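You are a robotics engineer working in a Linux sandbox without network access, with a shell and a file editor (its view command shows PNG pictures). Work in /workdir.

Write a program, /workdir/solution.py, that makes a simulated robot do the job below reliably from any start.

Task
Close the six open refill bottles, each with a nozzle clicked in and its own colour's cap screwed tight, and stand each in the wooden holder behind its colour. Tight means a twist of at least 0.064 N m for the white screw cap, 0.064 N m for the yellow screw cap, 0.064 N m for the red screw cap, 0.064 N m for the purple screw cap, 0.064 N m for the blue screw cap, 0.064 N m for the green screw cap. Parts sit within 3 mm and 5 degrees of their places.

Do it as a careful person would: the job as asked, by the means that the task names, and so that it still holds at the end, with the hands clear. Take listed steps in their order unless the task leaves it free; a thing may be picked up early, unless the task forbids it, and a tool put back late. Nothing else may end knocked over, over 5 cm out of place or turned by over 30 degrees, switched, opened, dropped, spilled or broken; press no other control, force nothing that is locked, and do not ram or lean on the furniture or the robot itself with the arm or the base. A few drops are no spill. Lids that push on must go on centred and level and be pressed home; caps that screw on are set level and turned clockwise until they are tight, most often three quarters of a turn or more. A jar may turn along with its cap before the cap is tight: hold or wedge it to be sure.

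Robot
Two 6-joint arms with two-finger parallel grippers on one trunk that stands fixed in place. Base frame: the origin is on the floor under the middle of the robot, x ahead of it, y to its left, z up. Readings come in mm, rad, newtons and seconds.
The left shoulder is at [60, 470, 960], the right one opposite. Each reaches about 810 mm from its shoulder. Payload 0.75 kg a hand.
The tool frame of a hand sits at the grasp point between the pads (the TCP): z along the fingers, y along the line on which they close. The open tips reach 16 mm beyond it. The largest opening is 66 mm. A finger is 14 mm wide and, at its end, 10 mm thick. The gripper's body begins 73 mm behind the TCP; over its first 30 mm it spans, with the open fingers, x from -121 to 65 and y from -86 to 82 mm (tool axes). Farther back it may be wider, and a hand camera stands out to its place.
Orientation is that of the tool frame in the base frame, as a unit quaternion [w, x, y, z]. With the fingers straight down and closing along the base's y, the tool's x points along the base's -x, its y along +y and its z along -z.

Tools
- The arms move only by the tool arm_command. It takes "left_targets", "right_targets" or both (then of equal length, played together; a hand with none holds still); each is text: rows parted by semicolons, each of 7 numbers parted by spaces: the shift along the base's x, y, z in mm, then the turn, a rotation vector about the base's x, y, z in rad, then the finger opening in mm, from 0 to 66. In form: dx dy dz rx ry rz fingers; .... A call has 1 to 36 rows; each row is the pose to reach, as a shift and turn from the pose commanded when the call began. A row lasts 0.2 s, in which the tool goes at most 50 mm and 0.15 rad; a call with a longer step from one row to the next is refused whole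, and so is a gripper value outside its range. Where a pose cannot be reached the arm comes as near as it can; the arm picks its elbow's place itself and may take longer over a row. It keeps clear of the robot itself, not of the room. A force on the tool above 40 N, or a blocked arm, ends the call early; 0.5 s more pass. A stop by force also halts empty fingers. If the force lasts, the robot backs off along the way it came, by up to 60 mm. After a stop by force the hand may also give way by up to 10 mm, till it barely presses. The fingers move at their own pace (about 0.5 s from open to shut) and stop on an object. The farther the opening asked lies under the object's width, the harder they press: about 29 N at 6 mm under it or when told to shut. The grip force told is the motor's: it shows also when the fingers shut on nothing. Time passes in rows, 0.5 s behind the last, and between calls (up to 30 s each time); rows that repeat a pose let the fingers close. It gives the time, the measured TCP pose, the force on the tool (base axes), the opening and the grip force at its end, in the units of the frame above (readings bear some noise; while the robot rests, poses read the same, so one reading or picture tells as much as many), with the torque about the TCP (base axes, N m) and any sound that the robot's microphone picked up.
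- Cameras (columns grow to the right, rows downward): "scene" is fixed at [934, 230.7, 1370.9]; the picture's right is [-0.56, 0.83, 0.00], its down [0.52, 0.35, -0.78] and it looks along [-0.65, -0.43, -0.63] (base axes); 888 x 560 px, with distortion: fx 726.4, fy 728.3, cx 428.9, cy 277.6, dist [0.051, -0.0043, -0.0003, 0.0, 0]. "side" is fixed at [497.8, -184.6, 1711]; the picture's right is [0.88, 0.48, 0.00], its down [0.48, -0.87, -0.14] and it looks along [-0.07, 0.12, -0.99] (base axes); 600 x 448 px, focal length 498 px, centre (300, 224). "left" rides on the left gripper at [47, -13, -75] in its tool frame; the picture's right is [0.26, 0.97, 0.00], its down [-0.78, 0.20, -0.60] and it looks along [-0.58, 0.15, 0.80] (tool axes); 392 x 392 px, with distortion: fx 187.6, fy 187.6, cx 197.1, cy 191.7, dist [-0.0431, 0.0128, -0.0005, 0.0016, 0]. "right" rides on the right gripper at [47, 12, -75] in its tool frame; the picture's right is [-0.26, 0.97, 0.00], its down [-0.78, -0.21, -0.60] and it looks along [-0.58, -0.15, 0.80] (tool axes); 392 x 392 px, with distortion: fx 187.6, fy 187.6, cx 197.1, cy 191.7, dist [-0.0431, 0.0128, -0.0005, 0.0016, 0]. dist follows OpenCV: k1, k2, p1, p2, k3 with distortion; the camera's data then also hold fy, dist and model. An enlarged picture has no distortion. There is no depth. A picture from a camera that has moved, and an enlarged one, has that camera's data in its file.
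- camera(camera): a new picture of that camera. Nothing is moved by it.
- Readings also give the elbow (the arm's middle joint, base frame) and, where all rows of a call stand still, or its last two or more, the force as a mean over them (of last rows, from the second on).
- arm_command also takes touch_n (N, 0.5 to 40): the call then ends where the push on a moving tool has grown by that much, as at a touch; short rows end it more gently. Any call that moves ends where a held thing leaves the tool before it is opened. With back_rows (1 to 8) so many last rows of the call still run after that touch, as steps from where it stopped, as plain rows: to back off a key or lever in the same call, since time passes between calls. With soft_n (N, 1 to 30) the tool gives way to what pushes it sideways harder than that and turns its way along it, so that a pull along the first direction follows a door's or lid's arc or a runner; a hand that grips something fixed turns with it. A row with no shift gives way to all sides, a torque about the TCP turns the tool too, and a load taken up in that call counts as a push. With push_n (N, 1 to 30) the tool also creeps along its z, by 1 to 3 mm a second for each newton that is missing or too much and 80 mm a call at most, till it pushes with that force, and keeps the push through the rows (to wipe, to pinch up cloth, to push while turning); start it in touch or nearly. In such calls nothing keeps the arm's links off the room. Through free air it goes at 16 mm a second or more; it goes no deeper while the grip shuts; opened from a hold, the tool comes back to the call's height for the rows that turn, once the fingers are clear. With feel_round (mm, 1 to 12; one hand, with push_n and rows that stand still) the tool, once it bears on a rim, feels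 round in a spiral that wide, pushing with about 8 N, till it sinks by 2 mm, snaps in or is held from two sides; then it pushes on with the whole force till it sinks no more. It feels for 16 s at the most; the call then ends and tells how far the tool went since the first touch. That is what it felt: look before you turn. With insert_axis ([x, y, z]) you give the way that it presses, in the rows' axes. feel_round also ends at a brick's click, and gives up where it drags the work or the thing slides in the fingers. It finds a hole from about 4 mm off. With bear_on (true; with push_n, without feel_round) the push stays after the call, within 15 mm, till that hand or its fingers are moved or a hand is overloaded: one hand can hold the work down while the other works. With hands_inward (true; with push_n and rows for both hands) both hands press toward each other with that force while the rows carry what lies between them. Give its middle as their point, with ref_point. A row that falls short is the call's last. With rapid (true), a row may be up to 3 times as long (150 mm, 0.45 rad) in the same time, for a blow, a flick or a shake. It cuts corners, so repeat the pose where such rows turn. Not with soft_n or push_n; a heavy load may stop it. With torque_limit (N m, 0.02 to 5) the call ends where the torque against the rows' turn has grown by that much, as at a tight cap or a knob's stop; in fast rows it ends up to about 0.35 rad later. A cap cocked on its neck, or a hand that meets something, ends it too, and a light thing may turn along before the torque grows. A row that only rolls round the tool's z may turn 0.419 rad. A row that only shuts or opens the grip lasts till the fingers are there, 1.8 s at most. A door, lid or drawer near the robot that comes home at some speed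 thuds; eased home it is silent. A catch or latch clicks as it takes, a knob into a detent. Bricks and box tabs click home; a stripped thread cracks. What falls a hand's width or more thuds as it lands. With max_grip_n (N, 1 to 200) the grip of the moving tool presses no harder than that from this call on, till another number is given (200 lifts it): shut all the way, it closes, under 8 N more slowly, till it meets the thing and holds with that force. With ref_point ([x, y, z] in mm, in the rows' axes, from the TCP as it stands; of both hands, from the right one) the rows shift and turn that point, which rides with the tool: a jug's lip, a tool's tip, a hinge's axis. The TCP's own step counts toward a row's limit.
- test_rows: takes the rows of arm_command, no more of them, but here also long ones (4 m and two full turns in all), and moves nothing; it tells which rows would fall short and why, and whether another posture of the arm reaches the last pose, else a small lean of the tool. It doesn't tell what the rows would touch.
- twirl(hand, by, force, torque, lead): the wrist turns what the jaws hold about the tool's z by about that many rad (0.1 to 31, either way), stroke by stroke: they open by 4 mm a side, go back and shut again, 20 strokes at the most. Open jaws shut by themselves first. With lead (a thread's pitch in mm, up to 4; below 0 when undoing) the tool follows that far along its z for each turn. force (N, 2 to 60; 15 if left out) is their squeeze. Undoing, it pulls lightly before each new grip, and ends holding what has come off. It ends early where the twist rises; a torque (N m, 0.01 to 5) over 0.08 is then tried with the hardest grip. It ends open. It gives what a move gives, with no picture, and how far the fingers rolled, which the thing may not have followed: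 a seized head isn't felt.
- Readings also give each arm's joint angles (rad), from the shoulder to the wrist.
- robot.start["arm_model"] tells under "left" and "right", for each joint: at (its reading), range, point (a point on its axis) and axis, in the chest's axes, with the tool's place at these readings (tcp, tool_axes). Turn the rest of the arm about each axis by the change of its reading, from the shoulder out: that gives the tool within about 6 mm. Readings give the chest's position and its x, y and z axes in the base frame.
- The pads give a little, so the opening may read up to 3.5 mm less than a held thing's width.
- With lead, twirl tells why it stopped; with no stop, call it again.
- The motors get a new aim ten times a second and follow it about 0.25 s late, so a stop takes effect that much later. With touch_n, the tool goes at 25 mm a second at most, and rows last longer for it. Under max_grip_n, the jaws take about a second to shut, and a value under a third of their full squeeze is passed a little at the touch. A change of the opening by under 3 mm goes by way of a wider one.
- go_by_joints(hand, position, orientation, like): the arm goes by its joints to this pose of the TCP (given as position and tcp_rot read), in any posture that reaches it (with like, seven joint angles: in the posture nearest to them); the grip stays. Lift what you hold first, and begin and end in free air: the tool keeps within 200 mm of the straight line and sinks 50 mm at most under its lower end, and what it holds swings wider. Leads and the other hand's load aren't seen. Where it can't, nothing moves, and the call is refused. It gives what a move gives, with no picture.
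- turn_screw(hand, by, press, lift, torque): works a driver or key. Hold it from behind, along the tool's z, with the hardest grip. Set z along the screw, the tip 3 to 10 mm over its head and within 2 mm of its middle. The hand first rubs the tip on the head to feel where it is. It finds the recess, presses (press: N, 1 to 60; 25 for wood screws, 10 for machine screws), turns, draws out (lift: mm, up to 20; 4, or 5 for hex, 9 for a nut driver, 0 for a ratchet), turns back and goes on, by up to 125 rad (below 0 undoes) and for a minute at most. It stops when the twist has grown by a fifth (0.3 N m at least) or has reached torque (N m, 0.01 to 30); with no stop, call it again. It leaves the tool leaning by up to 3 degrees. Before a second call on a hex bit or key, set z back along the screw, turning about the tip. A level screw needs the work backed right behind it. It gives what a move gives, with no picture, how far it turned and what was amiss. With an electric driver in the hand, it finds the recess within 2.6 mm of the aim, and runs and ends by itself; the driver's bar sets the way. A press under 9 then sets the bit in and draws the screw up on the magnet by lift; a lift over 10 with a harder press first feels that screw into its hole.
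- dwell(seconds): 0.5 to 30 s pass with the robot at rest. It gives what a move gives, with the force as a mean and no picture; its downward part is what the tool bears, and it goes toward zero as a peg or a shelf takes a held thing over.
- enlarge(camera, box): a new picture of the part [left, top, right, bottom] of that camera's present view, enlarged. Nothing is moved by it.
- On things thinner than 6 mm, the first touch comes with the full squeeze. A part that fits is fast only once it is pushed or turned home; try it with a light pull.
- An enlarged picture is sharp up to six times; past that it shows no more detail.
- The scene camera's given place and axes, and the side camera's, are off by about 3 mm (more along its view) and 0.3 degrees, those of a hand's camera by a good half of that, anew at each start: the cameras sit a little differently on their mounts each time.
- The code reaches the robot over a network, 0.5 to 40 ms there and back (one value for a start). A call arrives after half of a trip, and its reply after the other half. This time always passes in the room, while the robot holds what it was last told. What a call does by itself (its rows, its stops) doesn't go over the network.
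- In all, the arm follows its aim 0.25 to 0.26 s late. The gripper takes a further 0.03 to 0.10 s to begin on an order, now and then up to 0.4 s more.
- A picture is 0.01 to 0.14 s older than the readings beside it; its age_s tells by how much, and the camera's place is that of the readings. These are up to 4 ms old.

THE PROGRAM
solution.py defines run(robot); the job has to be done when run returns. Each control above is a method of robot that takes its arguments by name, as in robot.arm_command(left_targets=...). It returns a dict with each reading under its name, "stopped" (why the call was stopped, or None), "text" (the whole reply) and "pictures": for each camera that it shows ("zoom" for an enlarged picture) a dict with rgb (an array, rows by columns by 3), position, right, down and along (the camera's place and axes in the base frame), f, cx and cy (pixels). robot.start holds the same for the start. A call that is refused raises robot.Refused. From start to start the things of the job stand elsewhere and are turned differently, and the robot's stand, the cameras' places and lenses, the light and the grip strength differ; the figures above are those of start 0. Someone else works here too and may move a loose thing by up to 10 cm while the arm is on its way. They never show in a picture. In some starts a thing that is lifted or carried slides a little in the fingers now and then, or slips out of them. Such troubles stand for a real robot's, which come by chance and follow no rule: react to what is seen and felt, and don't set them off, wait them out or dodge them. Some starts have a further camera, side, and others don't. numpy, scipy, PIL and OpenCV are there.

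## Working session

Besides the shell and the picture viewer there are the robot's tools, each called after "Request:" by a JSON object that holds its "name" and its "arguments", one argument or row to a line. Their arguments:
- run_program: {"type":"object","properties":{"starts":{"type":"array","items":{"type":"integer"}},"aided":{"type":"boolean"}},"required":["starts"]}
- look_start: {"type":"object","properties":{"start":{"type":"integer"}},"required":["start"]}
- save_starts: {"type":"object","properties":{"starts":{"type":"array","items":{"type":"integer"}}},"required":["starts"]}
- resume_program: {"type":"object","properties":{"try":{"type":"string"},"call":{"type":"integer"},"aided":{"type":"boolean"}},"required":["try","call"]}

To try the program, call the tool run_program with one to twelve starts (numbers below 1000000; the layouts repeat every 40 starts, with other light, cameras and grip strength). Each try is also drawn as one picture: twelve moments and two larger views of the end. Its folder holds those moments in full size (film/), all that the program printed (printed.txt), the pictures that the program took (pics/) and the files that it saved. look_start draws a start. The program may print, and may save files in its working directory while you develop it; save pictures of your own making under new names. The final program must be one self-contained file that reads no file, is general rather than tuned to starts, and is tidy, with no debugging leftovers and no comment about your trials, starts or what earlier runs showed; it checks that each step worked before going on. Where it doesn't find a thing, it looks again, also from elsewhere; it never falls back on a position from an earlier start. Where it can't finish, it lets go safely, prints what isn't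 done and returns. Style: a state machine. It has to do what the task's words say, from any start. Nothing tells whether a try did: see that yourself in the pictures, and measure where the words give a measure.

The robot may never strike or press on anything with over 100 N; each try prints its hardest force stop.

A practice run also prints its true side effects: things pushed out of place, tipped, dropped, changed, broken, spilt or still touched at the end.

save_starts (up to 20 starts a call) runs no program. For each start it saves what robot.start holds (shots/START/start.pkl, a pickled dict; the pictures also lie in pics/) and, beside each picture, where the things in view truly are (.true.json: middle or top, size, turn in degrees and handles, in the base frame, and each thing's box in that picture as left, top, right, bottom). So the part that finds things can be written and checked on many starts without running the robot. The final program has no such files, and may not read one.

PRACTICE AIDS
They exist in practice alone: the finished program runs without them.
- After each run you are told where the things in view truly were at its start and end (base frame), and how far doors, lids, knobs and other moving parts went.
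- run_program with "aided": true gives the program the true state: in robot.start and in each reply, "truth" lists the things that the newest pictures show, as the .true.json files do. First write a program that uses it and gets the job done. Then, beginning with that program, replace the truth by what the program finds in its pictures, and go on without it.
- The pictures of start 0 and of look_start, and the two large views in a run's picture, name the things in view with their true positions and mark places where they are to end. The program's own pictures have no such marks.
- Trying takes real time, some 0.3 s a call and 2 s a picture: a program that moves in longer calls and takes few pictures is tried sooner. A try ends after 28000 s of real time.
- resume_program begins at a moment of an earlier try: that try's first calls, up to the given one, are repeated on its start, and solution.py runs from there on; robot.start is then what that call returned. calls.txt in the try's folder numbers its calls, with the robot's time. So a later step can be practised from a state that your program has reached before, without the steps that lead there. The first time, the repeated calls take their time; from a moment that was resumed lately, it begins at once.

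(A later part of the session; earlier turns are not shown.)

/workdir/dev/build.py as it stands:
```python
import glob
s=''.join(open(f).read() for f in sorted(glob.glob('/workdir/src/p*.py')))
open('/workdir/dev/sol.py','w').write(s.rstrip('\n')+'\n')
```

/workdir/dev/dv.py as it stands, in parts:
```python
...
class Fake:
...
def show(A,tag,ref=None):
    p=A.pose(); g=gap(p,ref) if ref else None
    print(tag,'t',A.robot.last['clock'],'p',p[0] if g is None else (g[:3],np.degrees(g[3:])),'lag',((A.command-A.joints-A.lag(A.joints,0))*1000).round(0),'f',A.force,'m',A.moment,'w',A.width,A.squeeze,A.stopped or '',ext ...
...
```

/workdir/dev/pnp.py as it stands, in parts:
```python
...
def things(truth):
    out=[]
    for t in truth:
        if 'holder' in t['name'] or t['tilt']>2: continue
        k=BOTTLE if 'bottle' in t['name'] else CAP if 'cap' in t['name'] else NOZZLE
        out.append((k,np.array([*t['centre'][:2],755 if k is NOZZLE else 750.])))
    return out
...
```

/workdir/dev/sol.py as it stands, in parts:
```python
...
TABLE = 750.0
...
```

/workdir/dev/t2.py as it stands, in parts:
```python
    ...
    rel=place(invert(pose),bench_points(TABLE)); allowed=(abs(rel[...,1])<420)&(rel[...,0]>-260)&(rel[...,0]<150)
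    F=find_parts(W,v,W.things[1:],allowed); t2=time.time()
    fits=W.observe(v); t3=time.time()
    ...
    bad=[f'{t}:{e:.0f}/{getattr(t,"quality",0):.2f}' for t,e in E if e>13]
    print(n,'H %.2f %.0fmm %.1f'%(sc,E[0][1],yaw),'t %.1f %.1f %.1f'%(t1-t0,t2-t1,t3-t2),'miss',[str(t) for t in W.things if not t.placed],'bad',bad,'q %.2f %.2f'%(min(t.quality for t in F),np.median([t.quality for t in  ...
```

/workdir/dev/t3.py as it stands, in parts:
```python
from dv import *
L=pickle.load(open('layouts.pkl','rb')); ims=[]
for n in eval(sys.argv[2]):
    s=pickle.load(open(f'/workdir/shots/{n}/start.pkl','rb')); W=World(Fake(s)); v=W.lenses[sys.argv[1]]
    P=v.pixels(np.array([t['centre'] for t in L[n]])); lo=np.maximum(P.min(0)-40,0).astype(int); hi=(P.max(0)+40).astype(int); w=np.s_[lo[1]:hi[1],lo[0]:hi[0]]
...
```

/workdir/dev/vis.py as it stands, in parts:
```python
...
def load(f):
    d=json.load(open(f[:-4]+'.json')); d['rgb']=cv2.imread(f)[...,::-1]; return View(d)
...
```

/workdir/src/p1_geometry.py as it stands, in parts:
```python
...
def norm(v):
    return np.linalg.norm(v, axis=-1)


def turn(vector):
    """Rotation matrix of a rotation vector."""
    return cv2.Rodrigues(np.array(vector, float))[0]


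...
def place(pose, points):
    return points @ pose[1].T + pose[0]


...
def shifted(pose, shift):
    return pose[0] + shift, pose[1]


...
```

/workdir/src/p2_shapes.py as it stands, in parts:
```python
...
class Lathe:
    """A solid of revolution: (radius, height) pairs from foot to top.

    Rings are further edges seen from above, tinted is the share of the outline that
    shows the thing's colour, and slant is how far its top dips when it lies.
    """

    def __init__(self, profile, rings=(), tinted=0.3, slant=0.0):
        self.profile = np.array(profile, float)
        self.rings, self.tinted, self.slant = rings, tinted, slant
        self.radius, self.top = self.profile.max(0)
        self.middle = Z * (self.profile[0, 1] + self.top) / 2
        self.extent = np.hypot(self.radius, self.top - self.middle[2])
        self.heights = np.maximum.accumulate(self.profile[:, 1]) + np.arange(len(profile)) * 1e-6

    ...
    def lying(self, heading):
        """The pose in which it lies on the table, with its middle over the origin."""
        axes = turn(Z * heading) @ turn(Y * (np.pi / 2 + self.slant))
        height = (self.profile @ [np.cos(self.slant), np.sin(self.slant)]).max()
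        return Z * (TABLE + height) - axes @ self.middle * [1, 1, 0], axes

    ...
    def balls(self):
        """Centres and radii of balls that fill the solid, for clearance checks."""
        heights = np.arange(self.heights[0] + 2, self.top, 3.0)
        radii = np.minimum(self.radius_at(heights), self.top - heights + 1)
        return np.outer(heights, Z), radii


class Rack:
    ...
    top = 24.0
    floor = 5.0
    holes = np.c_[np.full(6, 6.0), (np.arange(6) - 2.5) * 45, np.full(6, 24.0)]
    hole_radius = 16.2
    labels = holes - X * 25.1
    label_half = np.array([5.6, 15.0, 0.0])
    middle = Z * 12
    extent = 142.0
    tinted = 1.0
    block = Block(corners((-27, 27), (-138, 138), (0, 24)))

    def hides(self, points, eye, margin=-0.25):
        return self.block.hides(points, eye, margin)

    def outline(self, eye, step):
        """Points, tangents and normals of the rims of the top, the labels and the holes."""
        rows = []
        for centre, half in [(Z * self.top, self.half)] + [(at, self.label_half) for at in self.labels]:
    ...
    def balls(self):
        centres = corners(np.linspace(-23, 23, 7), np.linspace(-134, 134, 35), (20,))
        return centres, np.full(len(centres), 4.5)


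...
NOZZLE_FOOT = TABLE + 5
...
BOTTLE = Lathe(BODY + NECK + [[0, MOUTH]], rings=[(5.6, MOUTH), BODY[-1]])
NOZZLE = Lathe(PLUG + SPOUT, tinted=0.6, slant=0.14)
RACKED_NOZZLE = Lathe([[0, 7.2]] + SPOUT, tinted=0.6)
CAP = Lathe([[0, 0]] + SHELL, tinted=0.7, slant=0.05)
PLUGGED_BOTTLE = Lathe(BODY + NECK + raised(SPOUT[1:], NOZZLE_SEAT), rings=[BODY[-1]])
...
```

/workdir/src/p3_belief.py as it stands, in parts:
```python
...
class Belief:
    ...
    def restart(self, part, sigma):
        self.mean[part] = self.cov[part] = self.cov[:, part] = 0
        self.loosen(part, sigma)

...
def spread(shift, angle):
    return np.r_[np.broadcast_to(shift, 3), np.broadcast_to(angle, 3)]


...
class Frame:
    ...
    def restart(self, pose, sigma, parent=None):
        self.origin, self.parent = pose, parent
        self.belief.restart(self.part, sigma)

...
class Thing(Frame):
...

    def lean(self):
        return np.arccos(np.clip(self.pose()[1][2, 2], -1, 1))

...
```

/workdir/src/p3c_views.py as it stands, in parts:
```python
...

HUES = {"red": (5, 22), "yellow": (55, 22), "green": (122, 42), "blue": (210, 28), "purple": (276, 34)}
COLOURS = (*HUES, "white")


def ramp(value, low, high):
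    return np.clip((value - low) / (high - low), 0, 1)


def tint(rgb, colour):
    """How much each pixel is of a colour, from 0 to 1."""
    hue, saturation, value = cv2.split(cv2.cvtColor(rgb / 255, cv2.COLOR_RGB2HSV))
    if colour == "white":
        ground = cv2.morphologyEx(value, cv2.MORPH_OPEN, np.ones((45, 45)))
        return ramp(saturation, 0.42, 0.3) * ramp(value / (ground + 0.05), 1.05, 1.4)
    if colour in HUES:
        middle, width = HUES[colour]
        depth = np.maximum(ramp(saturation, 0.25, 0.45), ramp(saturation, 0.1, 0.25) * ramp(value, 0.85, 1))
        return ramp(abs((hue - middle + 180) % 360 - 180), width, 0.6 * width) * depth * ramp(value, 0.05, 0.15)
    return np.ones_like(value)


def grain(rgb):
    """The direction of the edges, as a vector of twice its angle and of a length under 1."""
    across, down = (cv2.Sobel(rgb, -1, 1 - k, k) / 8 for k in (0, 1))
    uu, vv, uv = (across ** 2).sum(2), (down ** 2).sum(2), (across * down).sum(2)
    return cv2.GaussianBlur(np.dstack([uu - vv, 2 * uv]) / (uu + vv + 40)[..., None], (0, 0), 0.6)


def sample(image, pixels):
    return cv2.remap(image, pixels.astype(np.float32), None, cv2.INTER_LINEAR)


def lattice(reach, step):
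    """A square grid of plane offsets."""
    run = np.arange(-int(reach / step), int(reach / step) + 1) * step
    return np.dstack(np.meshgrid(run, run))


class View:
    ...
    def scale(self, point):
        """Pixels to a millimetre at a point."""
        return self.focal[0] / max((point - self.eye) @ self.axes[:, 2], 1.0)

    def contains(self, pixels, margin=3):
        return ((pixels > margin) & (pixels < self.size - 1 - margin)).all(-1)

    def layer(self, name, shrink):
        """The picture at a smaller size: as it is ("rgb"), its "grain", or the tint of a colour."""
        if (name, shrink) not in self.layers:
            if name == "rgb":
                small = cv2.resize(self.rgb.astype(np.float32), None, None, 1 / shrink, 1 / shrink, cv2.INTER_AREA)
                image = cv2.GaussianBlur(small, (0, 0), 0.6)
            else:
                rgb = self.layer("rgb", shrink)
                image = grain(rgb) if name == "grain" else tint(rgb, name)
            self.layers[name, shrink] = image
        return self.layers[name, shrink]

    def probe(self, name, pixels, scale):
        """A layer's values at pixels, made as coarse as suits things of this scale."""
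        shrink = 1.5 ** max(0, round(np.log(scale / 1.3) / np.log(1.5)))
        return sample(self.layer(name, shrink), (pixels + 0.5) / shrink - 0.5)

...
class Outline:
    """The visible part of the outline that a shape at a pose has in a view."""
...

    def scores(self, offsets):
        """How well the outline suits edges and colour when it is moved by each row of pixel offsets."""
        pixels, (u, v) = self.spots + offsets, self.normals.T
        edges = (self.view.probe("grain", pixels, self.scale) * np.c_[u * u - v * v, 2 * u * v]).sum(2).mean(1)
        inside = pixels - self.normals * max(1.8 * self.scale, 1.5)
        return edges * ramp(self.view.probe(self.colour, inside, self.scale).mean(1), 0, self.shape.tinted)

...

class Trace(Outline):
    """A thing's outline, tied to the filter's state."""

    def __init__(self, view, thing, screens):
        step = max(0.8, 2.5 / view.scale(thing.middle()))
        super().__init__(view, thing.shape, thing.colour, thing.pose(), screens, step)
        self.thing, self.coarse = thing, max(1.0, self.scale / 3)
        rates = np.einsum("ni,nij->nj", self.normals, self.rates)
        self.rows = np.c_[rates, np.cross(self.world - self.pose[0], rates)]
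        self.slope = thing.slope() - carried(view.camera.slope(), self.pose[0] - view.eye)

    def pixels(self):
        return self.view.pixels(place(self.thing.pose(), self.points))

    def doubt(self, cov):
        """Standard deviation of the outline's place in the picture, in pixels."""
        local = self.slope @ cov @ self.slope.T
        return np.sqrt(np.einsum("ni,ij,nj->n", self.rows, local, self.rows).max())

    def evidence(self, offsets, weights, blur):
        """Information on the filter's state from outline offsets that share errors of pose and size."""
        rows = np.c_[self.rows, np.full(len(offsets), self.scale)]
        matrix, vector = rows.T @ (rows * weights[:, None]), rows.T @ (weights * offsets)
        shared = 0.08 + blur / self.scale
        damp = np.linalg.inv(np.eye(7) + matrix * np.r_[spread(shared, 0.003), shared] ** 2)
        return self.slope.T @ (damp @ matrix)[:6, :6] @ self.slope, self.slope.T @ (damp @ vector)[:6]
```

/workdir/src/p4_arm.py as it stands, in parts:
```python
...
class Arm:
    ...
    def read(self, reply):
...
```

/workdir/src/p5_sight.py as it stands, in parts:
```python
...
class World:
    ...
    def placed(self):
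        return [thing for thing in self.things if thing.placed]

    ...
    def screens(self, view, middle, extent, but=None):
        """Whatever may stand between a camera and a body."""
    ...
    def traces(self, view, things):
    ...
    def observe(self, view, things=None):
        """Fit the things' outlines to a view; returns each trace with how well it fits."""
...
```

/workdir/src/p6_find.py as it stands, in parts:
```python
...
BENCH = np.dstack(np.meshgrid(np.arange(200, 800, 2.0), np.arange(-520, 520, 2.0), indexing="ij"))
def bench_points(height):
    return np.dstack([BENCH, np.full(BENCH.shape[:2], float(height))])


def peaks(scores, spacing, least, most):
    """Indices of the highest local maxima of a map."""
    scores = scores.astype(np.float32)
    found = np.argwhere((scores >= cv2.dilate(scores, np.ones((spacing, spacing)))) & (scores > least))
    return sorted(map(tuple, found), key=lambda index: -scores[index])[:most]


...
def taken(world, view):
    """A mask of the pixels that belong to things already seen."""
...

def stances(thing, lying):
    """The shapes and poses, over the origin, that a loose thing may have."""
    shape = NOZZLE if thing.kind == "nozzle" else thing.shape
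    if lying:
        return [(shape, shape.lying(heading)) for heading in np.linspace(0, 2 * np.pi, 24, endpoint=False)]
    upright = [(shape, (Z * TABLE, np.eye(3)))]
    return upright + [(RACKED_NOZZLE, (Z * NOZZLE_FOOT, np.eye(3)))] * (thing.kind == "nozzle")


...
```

View /workdir/view/a.jpg

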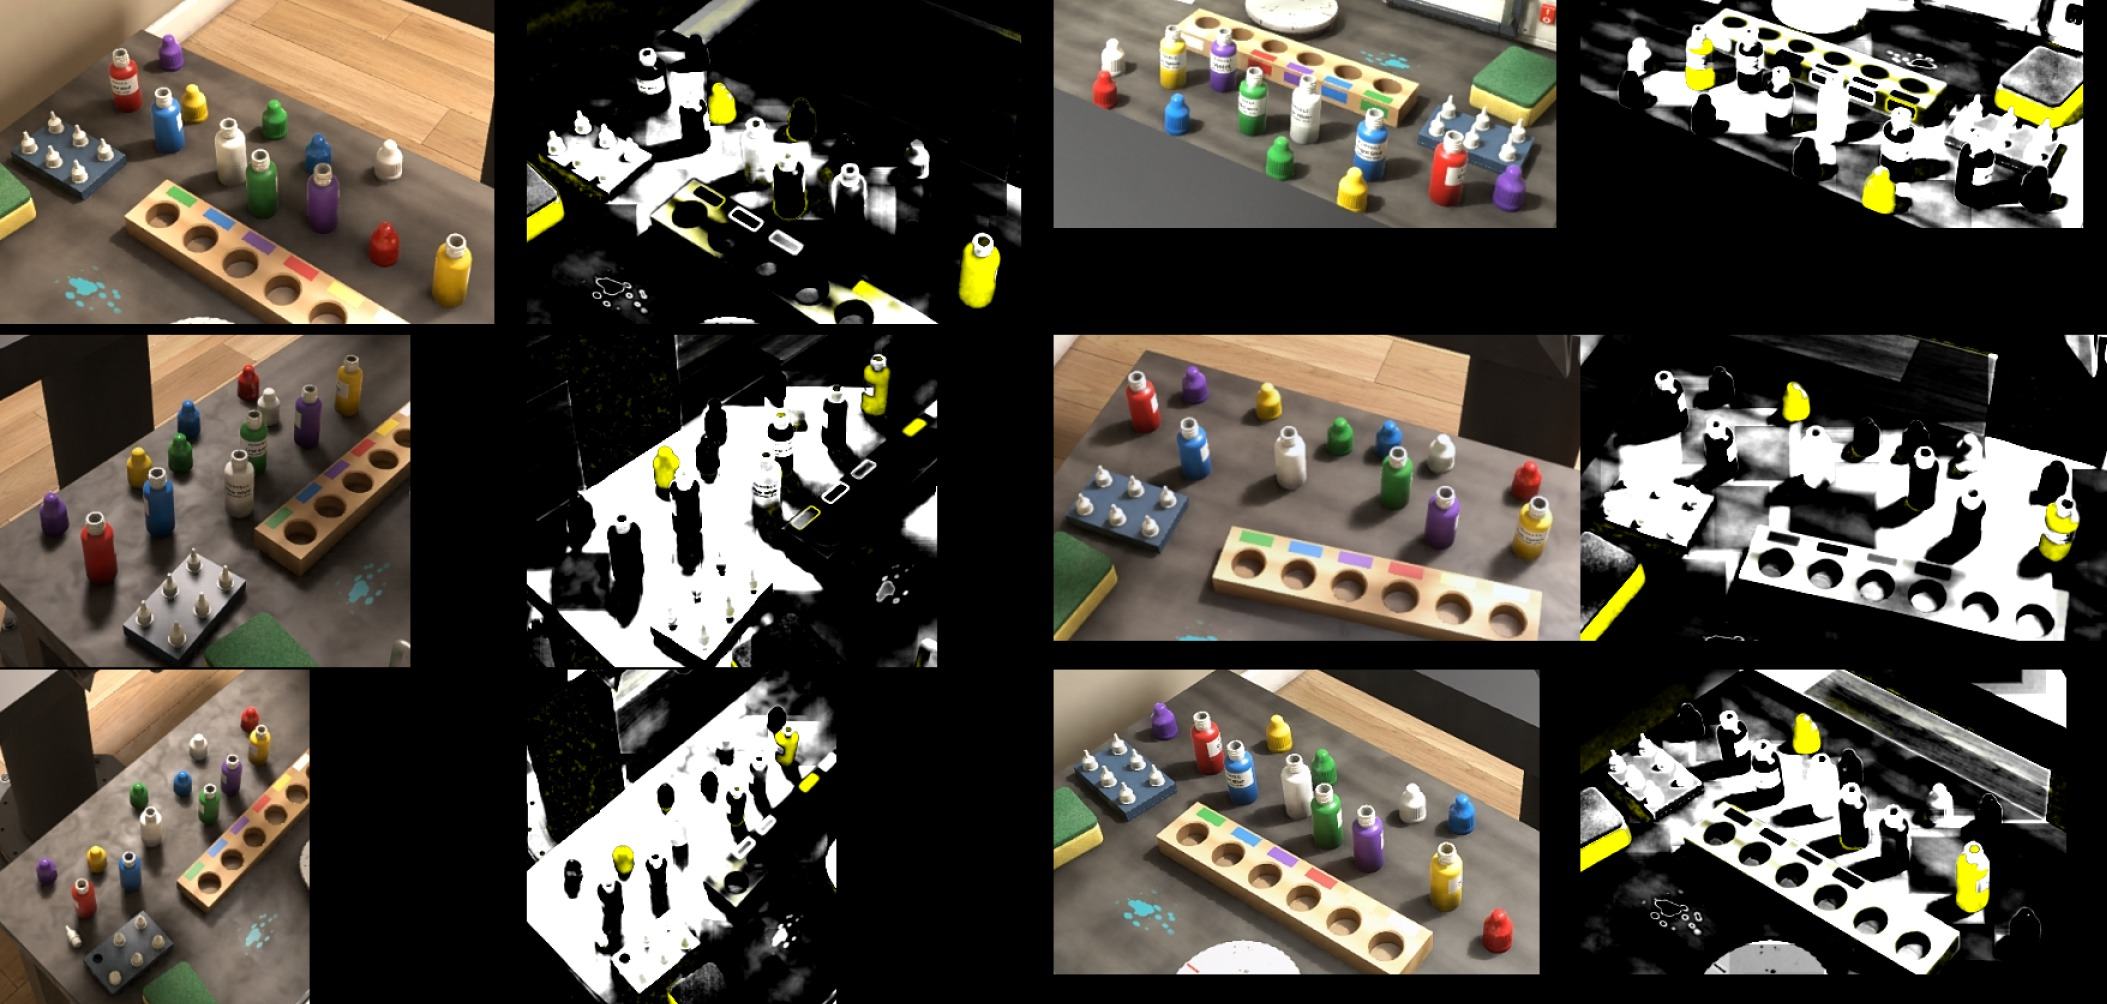

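```bash
cd /workdir; python3 - <<'E'
s=open('src/p2_shapes.py').read()
s=s.replace('''    Rings are further edges seen from above, tinted is the share of the outline that
    shows the thing's colour, and slant is how far its top dips when it lies.
''','''    Rings are further edges seen from above; slant is how far its top dips when it lies.
''').replace("rings=(), tinted=0.3, slant=0.0","rings=(), slant=0.0").replace("self.rings, self.tinted, self.slant = rings, tinted, slant","self.rings, self.slant = rings, slant")
s=s.replace("    tinted = 1.0\n","").replace(" tinted=0.6, slant"," slant").replace(", tinted=0.6","").replace(" tinted=0.7,","")
open('src/p2_shapes.py','w').write(s)
s=open('src/p3c_views.py').read()
i,j=s.index('def tint'),s.index('def grain')
s=s[:i]+'''def tint(rgb, colour):
    """How much each pixel is of a colour, from 0 to 1."""
    hue, saturation, value = cv2.split(cv2.cvtColor(rgb / 255, cv2.COLOR_RGB2HSV))
    if colour == "white":
        coloured = np.max([tint(rgb, other) for other in HUES], 0)
        return (1 - coloured) * ramp(saturation, 0.55, 0.4) * ramp(value, 0.12, 0.25)
    middle, width = HUES[colour]
    depth = np.maximum(ramp(saturation, 0.25, 0.45), ramp(saturation, 0.1, 0.25) * ramp(value, 0.85, 1))
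    return ramp(abs((hue - middle + 180) % 360 - 180), width, 0.6 * width) * depth * ramp(value, 0.05, 0.15)


'''+s[j:]
i,j=s.index('    def scores(self'),s.index('class Trace')
s=s[:i]+'''    def likeness(self, colour, offsets=STILL):
        """How surely the inside is of a colour, for each row of pixel offsets."""
        inside = self.spots + offsets - self.normals * max(2.2 * self.scale, 1.8)
        share = self.view.probe(colour, inside, self.scale).mean(1)
        return ramp(share, 0.55, 0.85) if colour == "white" else ramp(share, 0.05, 0.3)

    def scores(self, offsets=STILL):
        """How well the outline suits edges and colour, for each row of pixel offsets."""
        (u, v), field = self.normals.T, self.view.probe("grain", self.spots + offsets, self.scale)
        edges = field.reshape(len(field), -1) @ np.c_[u * u - v * v, 2 * u * v].ravel().astype(np.float32) / len(u)
        return edges * self.likeness(self.colour, offsets) if self.colour else edges

    def level_scores(self, shifts):
        """The scores for level shifts of the shape."""
        return self.scores(np.tensordot(shifts, self.rates[..., :2], (1, 2)))

    def slide(self, reach):
        """The best score, and its pose, within a level shift of this reach."""
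        shifts = lattice(reach, 0.75).reshape(-1, 2)
        scores = self.level_scores(shifts)
        return scores.max(), shifted(self.pose, np.r_[shifts[scores.argmax()], 0])


'''+s[j:]
s=s.replace('''COLOURS = (*HUES, "white")
''','''COLOURS = (*HUES, "white")
STILL = np.zeros((1, 1, 2))
''')
open('src/p3c_views.py','w').write(s)
s=open('src/p6_find.py').read()
i=s.index('def stances')
s=s[:i]+'''def stances(shape, lying):
    """The shapes and poses, over the origin, that a loose thing may have."""
    if lying:
        return [(shape, shape.lying(heading)) for heading in np.linspace(0, 2 * np.pi, 20, endpoint=False)]
    upright = [(shape, (Z * TABLE, np.eye(3)))]
    return [(RACKED_NOZZLE, (Z * NOZZLE_FOOT, np.eye(3)))] * (shape is NOZZLE) + upright


def candidates(view, options, allowed, mask):
    """Scores, poses and shapes of the places where one of the stances suits the edges."""
    shape, pose = options[0]
    points = bench_points(place(pose, shape.middle)[2])
    pixels = view.pixels(points)
    allowed = allowed & view.contains(pixels) & (sample(mask, pixels) < 0.5)
    if not allowed.any():
        return []
    busy = norm(view.probe("grain", pixels, view.scale(points[allowed].mean(0)))) * (1 - sample(mask, pixels))
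    allowed &= cv2.GaussianBlur(busy, (0, 0), shape.radius / 2) > 0.1
    scores = np.zeros((len(options), *allowed.shape))
    for row, column in np.unique(np.argwhere(allowed) // 30, axis=0) * 30:
        cells = np.argwhere(allowed[row:row + 30, column:column + 30]) + (row, column)
        spots = BENCH[tuple(cells.T)]
        for layer, (shape, pose) in zip(scores, options):
            outline = Outline(view, shape, None, shifted(pose, np.r_[spots.mean(0), 0]))
            if outline.share > 0.5:
                layer[tuple(cells.T)] = outline.level_scores(spots - spots.mean(0))
    found = []
    for index in peaks(scores.max(0), 5, 0.25, 30):
        shape, pose = options[scores[(slice(None), *index)].argmax()]
        outline = Outline(view, shape, None, shifted(pose, np.r_[BENCH[index], 0]))
        if outline.share > 0.5:
            found.append((*outline.slide(3), shape))
    return found


def overlaps(shape, pose, other):
    centres, radii = shape.balls()
    other_centres, other_radii = other.shape.balls()
    distances = norm(place(pose, centres)[:, None] - place(other.pose(), other_centres))
    return (distances - radii[:, None] - other_radii).min() < -2


def find_parts(world, view, allowed, lying=False):
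    """Look for the bottles, caps and nozzles that are missing; returns those found."""
    missing = [thing for thing in world.things if not thing.seen and thing is not world.holder]
    mask, offers, found = taken(world, view), [], []
    for shape in dict.fromkeys(thing.whole() for thing in missing):
        offers += [(*offer, shape) for offer in candidates(view, stances(shape, lying), allowed, mask)]
    for _, pose, shape, whole in sorted(offers, key=lambda offer: -offer[0] * offer[2].extent ** 0.3):
        if any(other.seen and overlaps(shape, pose, other) for other in world.things):
            continue
        outline = Outline(view, shape, None, pose, world.screens(view, place(pose, shape.middle), shape.extent))
        inner = outline.spots - outline.normals * 2 * outline.scale
        if outline.share < 0.5 or sample(mask, inner[None]).mean() > 0.5:
            continue
        colour = max(COLOURS, key=outline.likeness)
        alike = [thing for thing in missing if thing.whole() is whole and thing.colour == colour and not thing.seen]
        if alike and outline.scores() * outline.likeness(colour) > 0.45:
            thing = min(alike, key=lambda other: norm(other.pose()[0] - pose[0]))
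            thing.restart(pose, spread([8, 8, 4], 0.15) if lying else spread([8, 8, 0.3], 0))
            thing.shape, thing.placed, thing.seen, thing.quality = shape, True, True, float((outline.scores() * outline.likeness(colour))[0])
            found.append(thing)
            mask = taken(world, view)
    return found


'''
open('src/p6_find.py','w').write(s)
s=open('src/p3_belief.py').read()
s=s.replace('''    def lean(self):''','''    def whole(self):
        """Its shape with nothing of it sunk in the tray."""
        return NOZZLE if self.shape is RACKED_NOZZLE else self.shape

    def lean(self):''')
open('src/p3_belief.py','w').write(s)
s=open('dev/t2.py').read()
s=s.replace("find_parts(W,v,W.things[1:],allowed)","find_parts(W,v,allowed)").replace("'H %.2f %.0fmm %.1f'%(sc,E[0][1],yaw),'t %.1f %.1f %.1f'%(t1-t0,t2-t1,t3-t2),'miss',[str(t) for t in W.things if not t.placed],'bad',bad,","'t %.1f'%(t2-t1),'miss',' '.join('n' if t.kind=='nozzle' else t.colour[0]+t.kind[0].upper() for t in W.things if not t.placed),'bad',*bad,")
open('dev/t2.py','w').write(s)
E
python3 dev/build.py; cd dev; (python3 t2.py scene "range(20)" > /tmp/a.txt & python3 t2.py scene "range(20,40)" > /tmp/b.txt; wait); cat /tmp/a.txt /tmp/b.txt
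```

```text
0 t 3.0 miss pB bad nozzle:31/0.76 q 0.54 0.70 fit 0.67 0.87
1 t 2.8 miss pB bad nozzle:33/0.74 q 0.56 0.69 fit 0.71 0.89
2 t 3.1 miss pB rC yC gC pC n n bad q 0.49 0.61 fit 0.65 0.78
3 t 3.2 miss pB bad white bottle:106/0.49 white cap:110/0.59 nozzle:33/0.57 nozzle:117/0.50 nozzle:267/0.45 nozzle:536/0.48 q 0.45 0.58 fit 0.32 0.78
4 t 3.0 miss  bad nozzle:28/0.77 q 0.58 0.70 fit 0.74 0.88
5 t 2.9 miss  bad nozzle:29/0.75 q 0.51 0.70 fit 0.70 0.89
6 t 3.0 miss rC wC bad nozzle:31/0.72 q 0.64 0.68 fit 0.69 0.90
7 t 2.8 miss pB bad purple cap:297/0.64 nozzle:33/0.75 q 0.62 0.71 fit 0.54 0.88
8 t 3.1 miss  bad nozzle:36/0.72 q 0.54 0.71 fit 0.74 0.88
9 t 3.4 miss pB bad nozzle:27/0.67 nozzle:94/0.52 q 0.47 0.60 fit 0.29 0.83
10 t 3.3 miss  bad white cap:301/0.52 nozzle:28/0.60 nozzle:215/0.45 q 0.45 0.61 fit 0.53 0.81
11 t 3.0 miss pB bad white bottle:147/0.49 nozzle:31/0.70 q 0.49 0.70 fit 0.73 0.87
12 t 4.3 miss wB n bad white cap:172/0.49 nozzle:34/0.63 nozzle:213/0.48 q 0.46 0.63 fit 0.21 0.81
13 t 3.1 miss pB bad purple cap:334/0.52 nozzle:32/0.62 q 0.52 0.63 fit 0.58 0.88
14 t 3.4 miss  bad nozzle:36/0.66 q 0.55 0.65 fit 0.79 0.85
15 t 3.3 miss pB bad purple cap:294/0.46 nozzle:32/0.66 q 0.46 0.63 fit 0.63 0.86
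16 t 3.8 miss pB n bad nozzle:34/0.67 q 0.48 0.63 fit 0.67 0.88
17 t 3.0 miss  bad nozzle:35/0.71 nozzle:14/0.46 q 0.46 0.71 fit 0.55 0.89
18 t 3.5 miss pB n n n n n n bad q 0.45 0.63 fit 0.75 0.84
19 t 3.7 miss pB n bad white cap:15/0.51 nozzle:27/0.59 nozzle:130/0.47 q 0.45 0.58 fit 0.60 0.79
20 t 2.9 miss pB bad nozzle:30/0.66 q 0.65 0.70 fit 0.72 0.90
21 t 3.5 miss gB pB bad nozzle:32/0.65 q 0.52 0.59 fit 0.69 0.88
22 t 3.5 miss pB wC n bad q 0.47 0.63 fit 0.32 0.82
23 t 3.3 miss yB pB rC bC wC bad nozzle:34/0.72 q 0.50 0.68 fit 0.66 0.86
24 t 3.4 miss  bad nozzle:30/0.74 q 0.48 0.69 fit 0.69 0.88
25 t 3.5 miss pB bad nozzle:33/0.69 q 0.54 0.64 fit 0.71 0.83
26 t 3.2 miss rB wB pC n n n n n n bad q 0.62 0.69 fit 0.73 0.84
27 t 2.6 miss wC bad nozzle:36/0.69 q 0.59 0.66 fit 0.67 0.89
28 t 3.1 miss  bad nozzle:31/0.71 q 0.55 0.64 fit 0.72 0.85
29 t 3.0 miss pB n n bad nozzle:30/0.56 q 0.50 0.61 fit 0.67 0.85
30 t 2.9 miss pB bad nozzle:31/0.64 q 0.57 0.62 fit 0.76 0.91
31 t 3.7 miss pB n n bad q 0.52 0.62 fit 0.25 0.80
32 t 3.4 miss pB bad yellow bottle:286/0.61 yellow cap:297/0.47 nozzle:37/0.65 nozzle:548/0.52 nozzle:588/0.48 nozzle:189/0.48 q 0.47 0.56 fit 0.46 0.79
33 t 3.2 miss  bad nozzle:34/0.69 q 0.48 0.66 fit 0.72 0.89
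34 t 3.0 miss  bad nozzle:32/0.66 q 0.56 0.65 fit 0.73 0.84
35 t 2.8 miss  bad nozzle:34/0.63 q 0.52 0.63 fit 0.56 0.86
36 t 3.9 miss  bad nozzle:30/0.63 q 0.58 0.69 fit 0.72 0.81
37 t 3.0 miss yC n n bad q 0.47 0.62 fit 0.69 0.88
38 t 3.8 miss pB bad nozzle:31/0.70 q 0.51 0.64 fit 0.66 0.86
39 t 2.8 miss  bad nozzle:32/0.65 q 0.56 0.67 fit 0.65 0.85
```

```bash
cd /workdir/dev; cat > t4.py <<'E'
from dv import *
import collections
L=pickle.load(open('layouts.pkl','rb')); D=collections.defaultdict(list); K=collections.defaultdict(list)
for n in range(40):
  for cam in ('scene','side'):
    s=pickle.load(open(f'/workdir/shots/{n}/start.pkl','rb')); W=World(Fake(s)); v=W.lenses[cam]
    for t in L[n]:
        w=t['name'].split(); c=np.array(t['centre']); T=W.holder if 'holder' in w else W.bottles[w[0]] if 'bottle' in w else W.caps[w[0]] if 'cap' in w else None
        if T: T.restart((np.r_[c[:2],TABLE],turn(Z*np.radians(t['yaw']+90)) if T is W.holder else np.eye(3)),spread([.5,.5,0],0)); T.placed=T.seen=True
    f=W.observe(v)
    for tr in W.traces(v,W.placed()[1:]):
        if tr.share<0.8: continue
        ins=(tr.spots-tr.normals*max(2.2*tr.scale,1.8))[None]; rgb=v.probe('rgb',ins,tr.scale); hsv=cv2.cvtColor(rgb/255,cv2.COLOR_RGB2HSV)[0]
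        if tr.colour!='white': hsv=hsv[hsv[:,1]>=np.percentile(hsv[:,1],60)]
        if tr.colour=='red': hsv[:,0]=(hsv[:,0]+180)%360-180
        D[str(tr.thing)].append(np.median(hsv,0)); K[str(tr.thing)].append([v.probe(c,ins,tr.scale).mean() for c in COLOURS])
for k in sorted(D):
    q=np.percentile(D[k],[0,10,50,90,100],axis=0); a=np.array(K[k]); i=COLOURS.index(k.split()[0])
    print(k,len(a),'H',q[:,0].round(),'S',q[:,1],'V',q[[0,2],2],'own',np.percentile(a[:,i],[0,10,50]),'max',a.max(0))
E
python3 t4.py
```

```text
blue bottle 67 H [208. 210. 211. 213. 218.] S [0.4  0.45 0.54 0.62 0.66] V [0.25 0.5 ] own [0.34 0.36 0.47] max [0.   0.03 0.03 0.7  0.03 0.65]
green bottle 76 H [ 84.  94. 102. 117. 122.] S [0.38 0.43 0.49 0.55 0.6 ] V [0.16 0.33] own [0.24 0.31 0.43] max [0.04 0.16 0.69 0.02 0.01 0.72]
purple bottle 79 H [262. 268. 282. 308. 336.] S [0.3  0.34 0.4  0.44 0.47] V [0.17 0.37] own [0.03 0.13 0.23] max [0.17 0.05 0.   0.02 0.52 0.92]
purple cap 61 H [263. 267. 276. 284. 291.] S [0.44 0.46 0.49 0.52 0.58] V [0.11 0.57] own [0.55 0.63 0.85] max [0.   0.   0.   0.   1.   0.35]
red bottle 76 H [ 4.  4.  6.  8. 10.] S [0.58 0.65 0.73 0.79 0.81] V [0.29 0.48] own [0.5  0.55 0.63] max [0.96 0.02 0.   0.   0.01 0.5 ]
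red cap 69 H [3. 4. 6. 7. 9.] S [0.73 0.76 0.8  0.85 0.92] V [0.18 0.55] own [0.96 0.99 1.  ] max [1.   0.   0.   0.   0.   0.04]
white bottle 72 H [ 29.  33.  38.  53. 110.] S [0.01 0.05 0.12 0.2  0.26] V [0.45 0.72] own [0.92 0.94 0.99] max [0.   0.06 0.03 0.04 0.01 1.  ]
white cap 72 H [ 17.  32.  41.  61. 186.] S [0.01 0.02 0.09 0.21 0.31] V [0.47 0.91] own [0.91 0.96 1.  ] max [0.01 0.09 0.   0.02 0.   1.  ]
yellow bottle 78 H [37. 38. 42. 46. 55.] S [0.41 0.65 0.73 0.83 0.88] V [0.27 0.61] own [0.28 0.43 0.57] max [0.06 0.84 0.   0.   0.   0.58]
yellow cap 62 H [38. 40. 43. 48. 53.] S [0.53 0.76 0.83 0.88 0.91] V [0.28 0.53] own [0.74 0.81 0.94] max [0.   1.   0.   0.   0.   0.22]
```

```bash
cd /workdir; python3 - <<'E'
s=open('src/p3c_views.py').read()
s=s.replace('''def tint(rgb, colour):''','''def balanced(rgb):
    """The picture without the cast that its grey parts show."""
    top = rgb.max(2)
    grey = rgb[(rgb.min(2) > 0.62 * top) & (top > 40) & (top < 200)]
    if len(grey) < 100:
        return rgb
    cast = np.median(grey / grey.mean(1, keepdims=True), 0)
    return np.clip(rgb * cast ** (ramp(rgb.min(2, keepdims=True), 170, 250) - 1), 0, 255).astype(np.float32)


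def tint(rgb, colour):''')
s=s.replace('''    depth = np.maximum(ramp(saturation, 0.25, 0.45), ramp(saturation, 0.1, 0.25) * ramp(value, 0.85, 1))
''','''    depth = ramp(saturation + 0.15 * ramp(value, 0.85, 1) * (colour == "yellow"), 0.22, 0.4)
''')
s=s.replace("image = cv2.GaussianBlur(small, (0, 0), 0.6)","image = balanced(cv2.GaussianBlur(small, (0, 0), 0.6))")
s=s.replace('"yellow": (55, 22), "green": (122, 42), "blue": (210, 28), "purple": (276, 34)','"yellow": (55, 22), "green": (125, 42), "blue": (210, 28), "purple": (272, 34)')
open('src/p3c_views.py','w').write(s)
E
python3 dev/build.py; cd dev; python3 t4.py
```

```text
blue bottle 67 H [212. 214. 214. 215. 217.] S [0.51 0.55 0.62 0.67 0.73] V [0.27 0.54] own [0.44 0.51 0.58] max [0.   0.02 0.04 0.82 0.05 0.54]
green bottle 76 H [ 92. 108. 118. 127. 133.] S [0.38 0.41 0.46 0.51 0.55] V [0.16 0.36] own [0.3  0.38 0.48] max [0.03 0.04 0.69 0.03 0.03 0.69]
purple bottle 79 H [256. 260. 263. 271. 284.] S [0.31 0.4  0.44 0.48 0.53] V [0.19 0.45] own [0.29 0.34 0.43] max [0.06 0.05 0.   0.05 0.67 0.7 ]
purple cap 61 H [259. 260. 262. 266. 275.] S [0.49 0.52 0.54 0.57 0.6 ] V [0.19 0.65] own [0.78 0.92 0.99] max [0.   0.   0.   0.   1.   0.07]
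red bottle 76 H [ 2.  3.  5.  7. 10.] S [0.5  0.59 0.69 0.73 0.77] V [0.25 0.44] own [0.42 0.5  0.59] max [0.91 0.01 0.   0.03 0.02 0.58]
red cap 69 H [3. 3. 4. 6. 8.] S [0.67 0.71 0.76 0.82 0.89] V [0.18 0.5 ] own [0.92 0.97 1.  ] max [1.   0.   0.   0.   0.   0.08]
white bottle 72 H [ 46.  55.  74. 189. 206.] S [0.01 0.02 0.04 0.07 0.1 ] V [0.41 0.7 ] own [0.89 0.97 1.  ] max [0.   0.01 0.03 0.06 0.02 1.  ]
white cap 72 H [ 42.  48.  66. 192. 282.] S [0.   0.01 0.03 0.05 0.09] V [0.45 0.87] own [0.94 1.   1.  ] max [0.   0.01 0.   0.06 0.   1.  ]
yellow bottle 78 H [41. 44. 46. 49. 63.] S [0.34 0.59 0.68 0.79 0.84] V [0.25 0.56] own [0.3  0.43 0.56] max [0.05 0.82 0.   0.   0.01 0.67]
yellow cap 62 H [42. 45. 47. 52. 70.] S [0.44 0.73 0.8  0.86 0.89] V [0.26 0.47] own [0.29 0.69 0.91] max [0.   1.   0.01 0.   0.   0.69]
```

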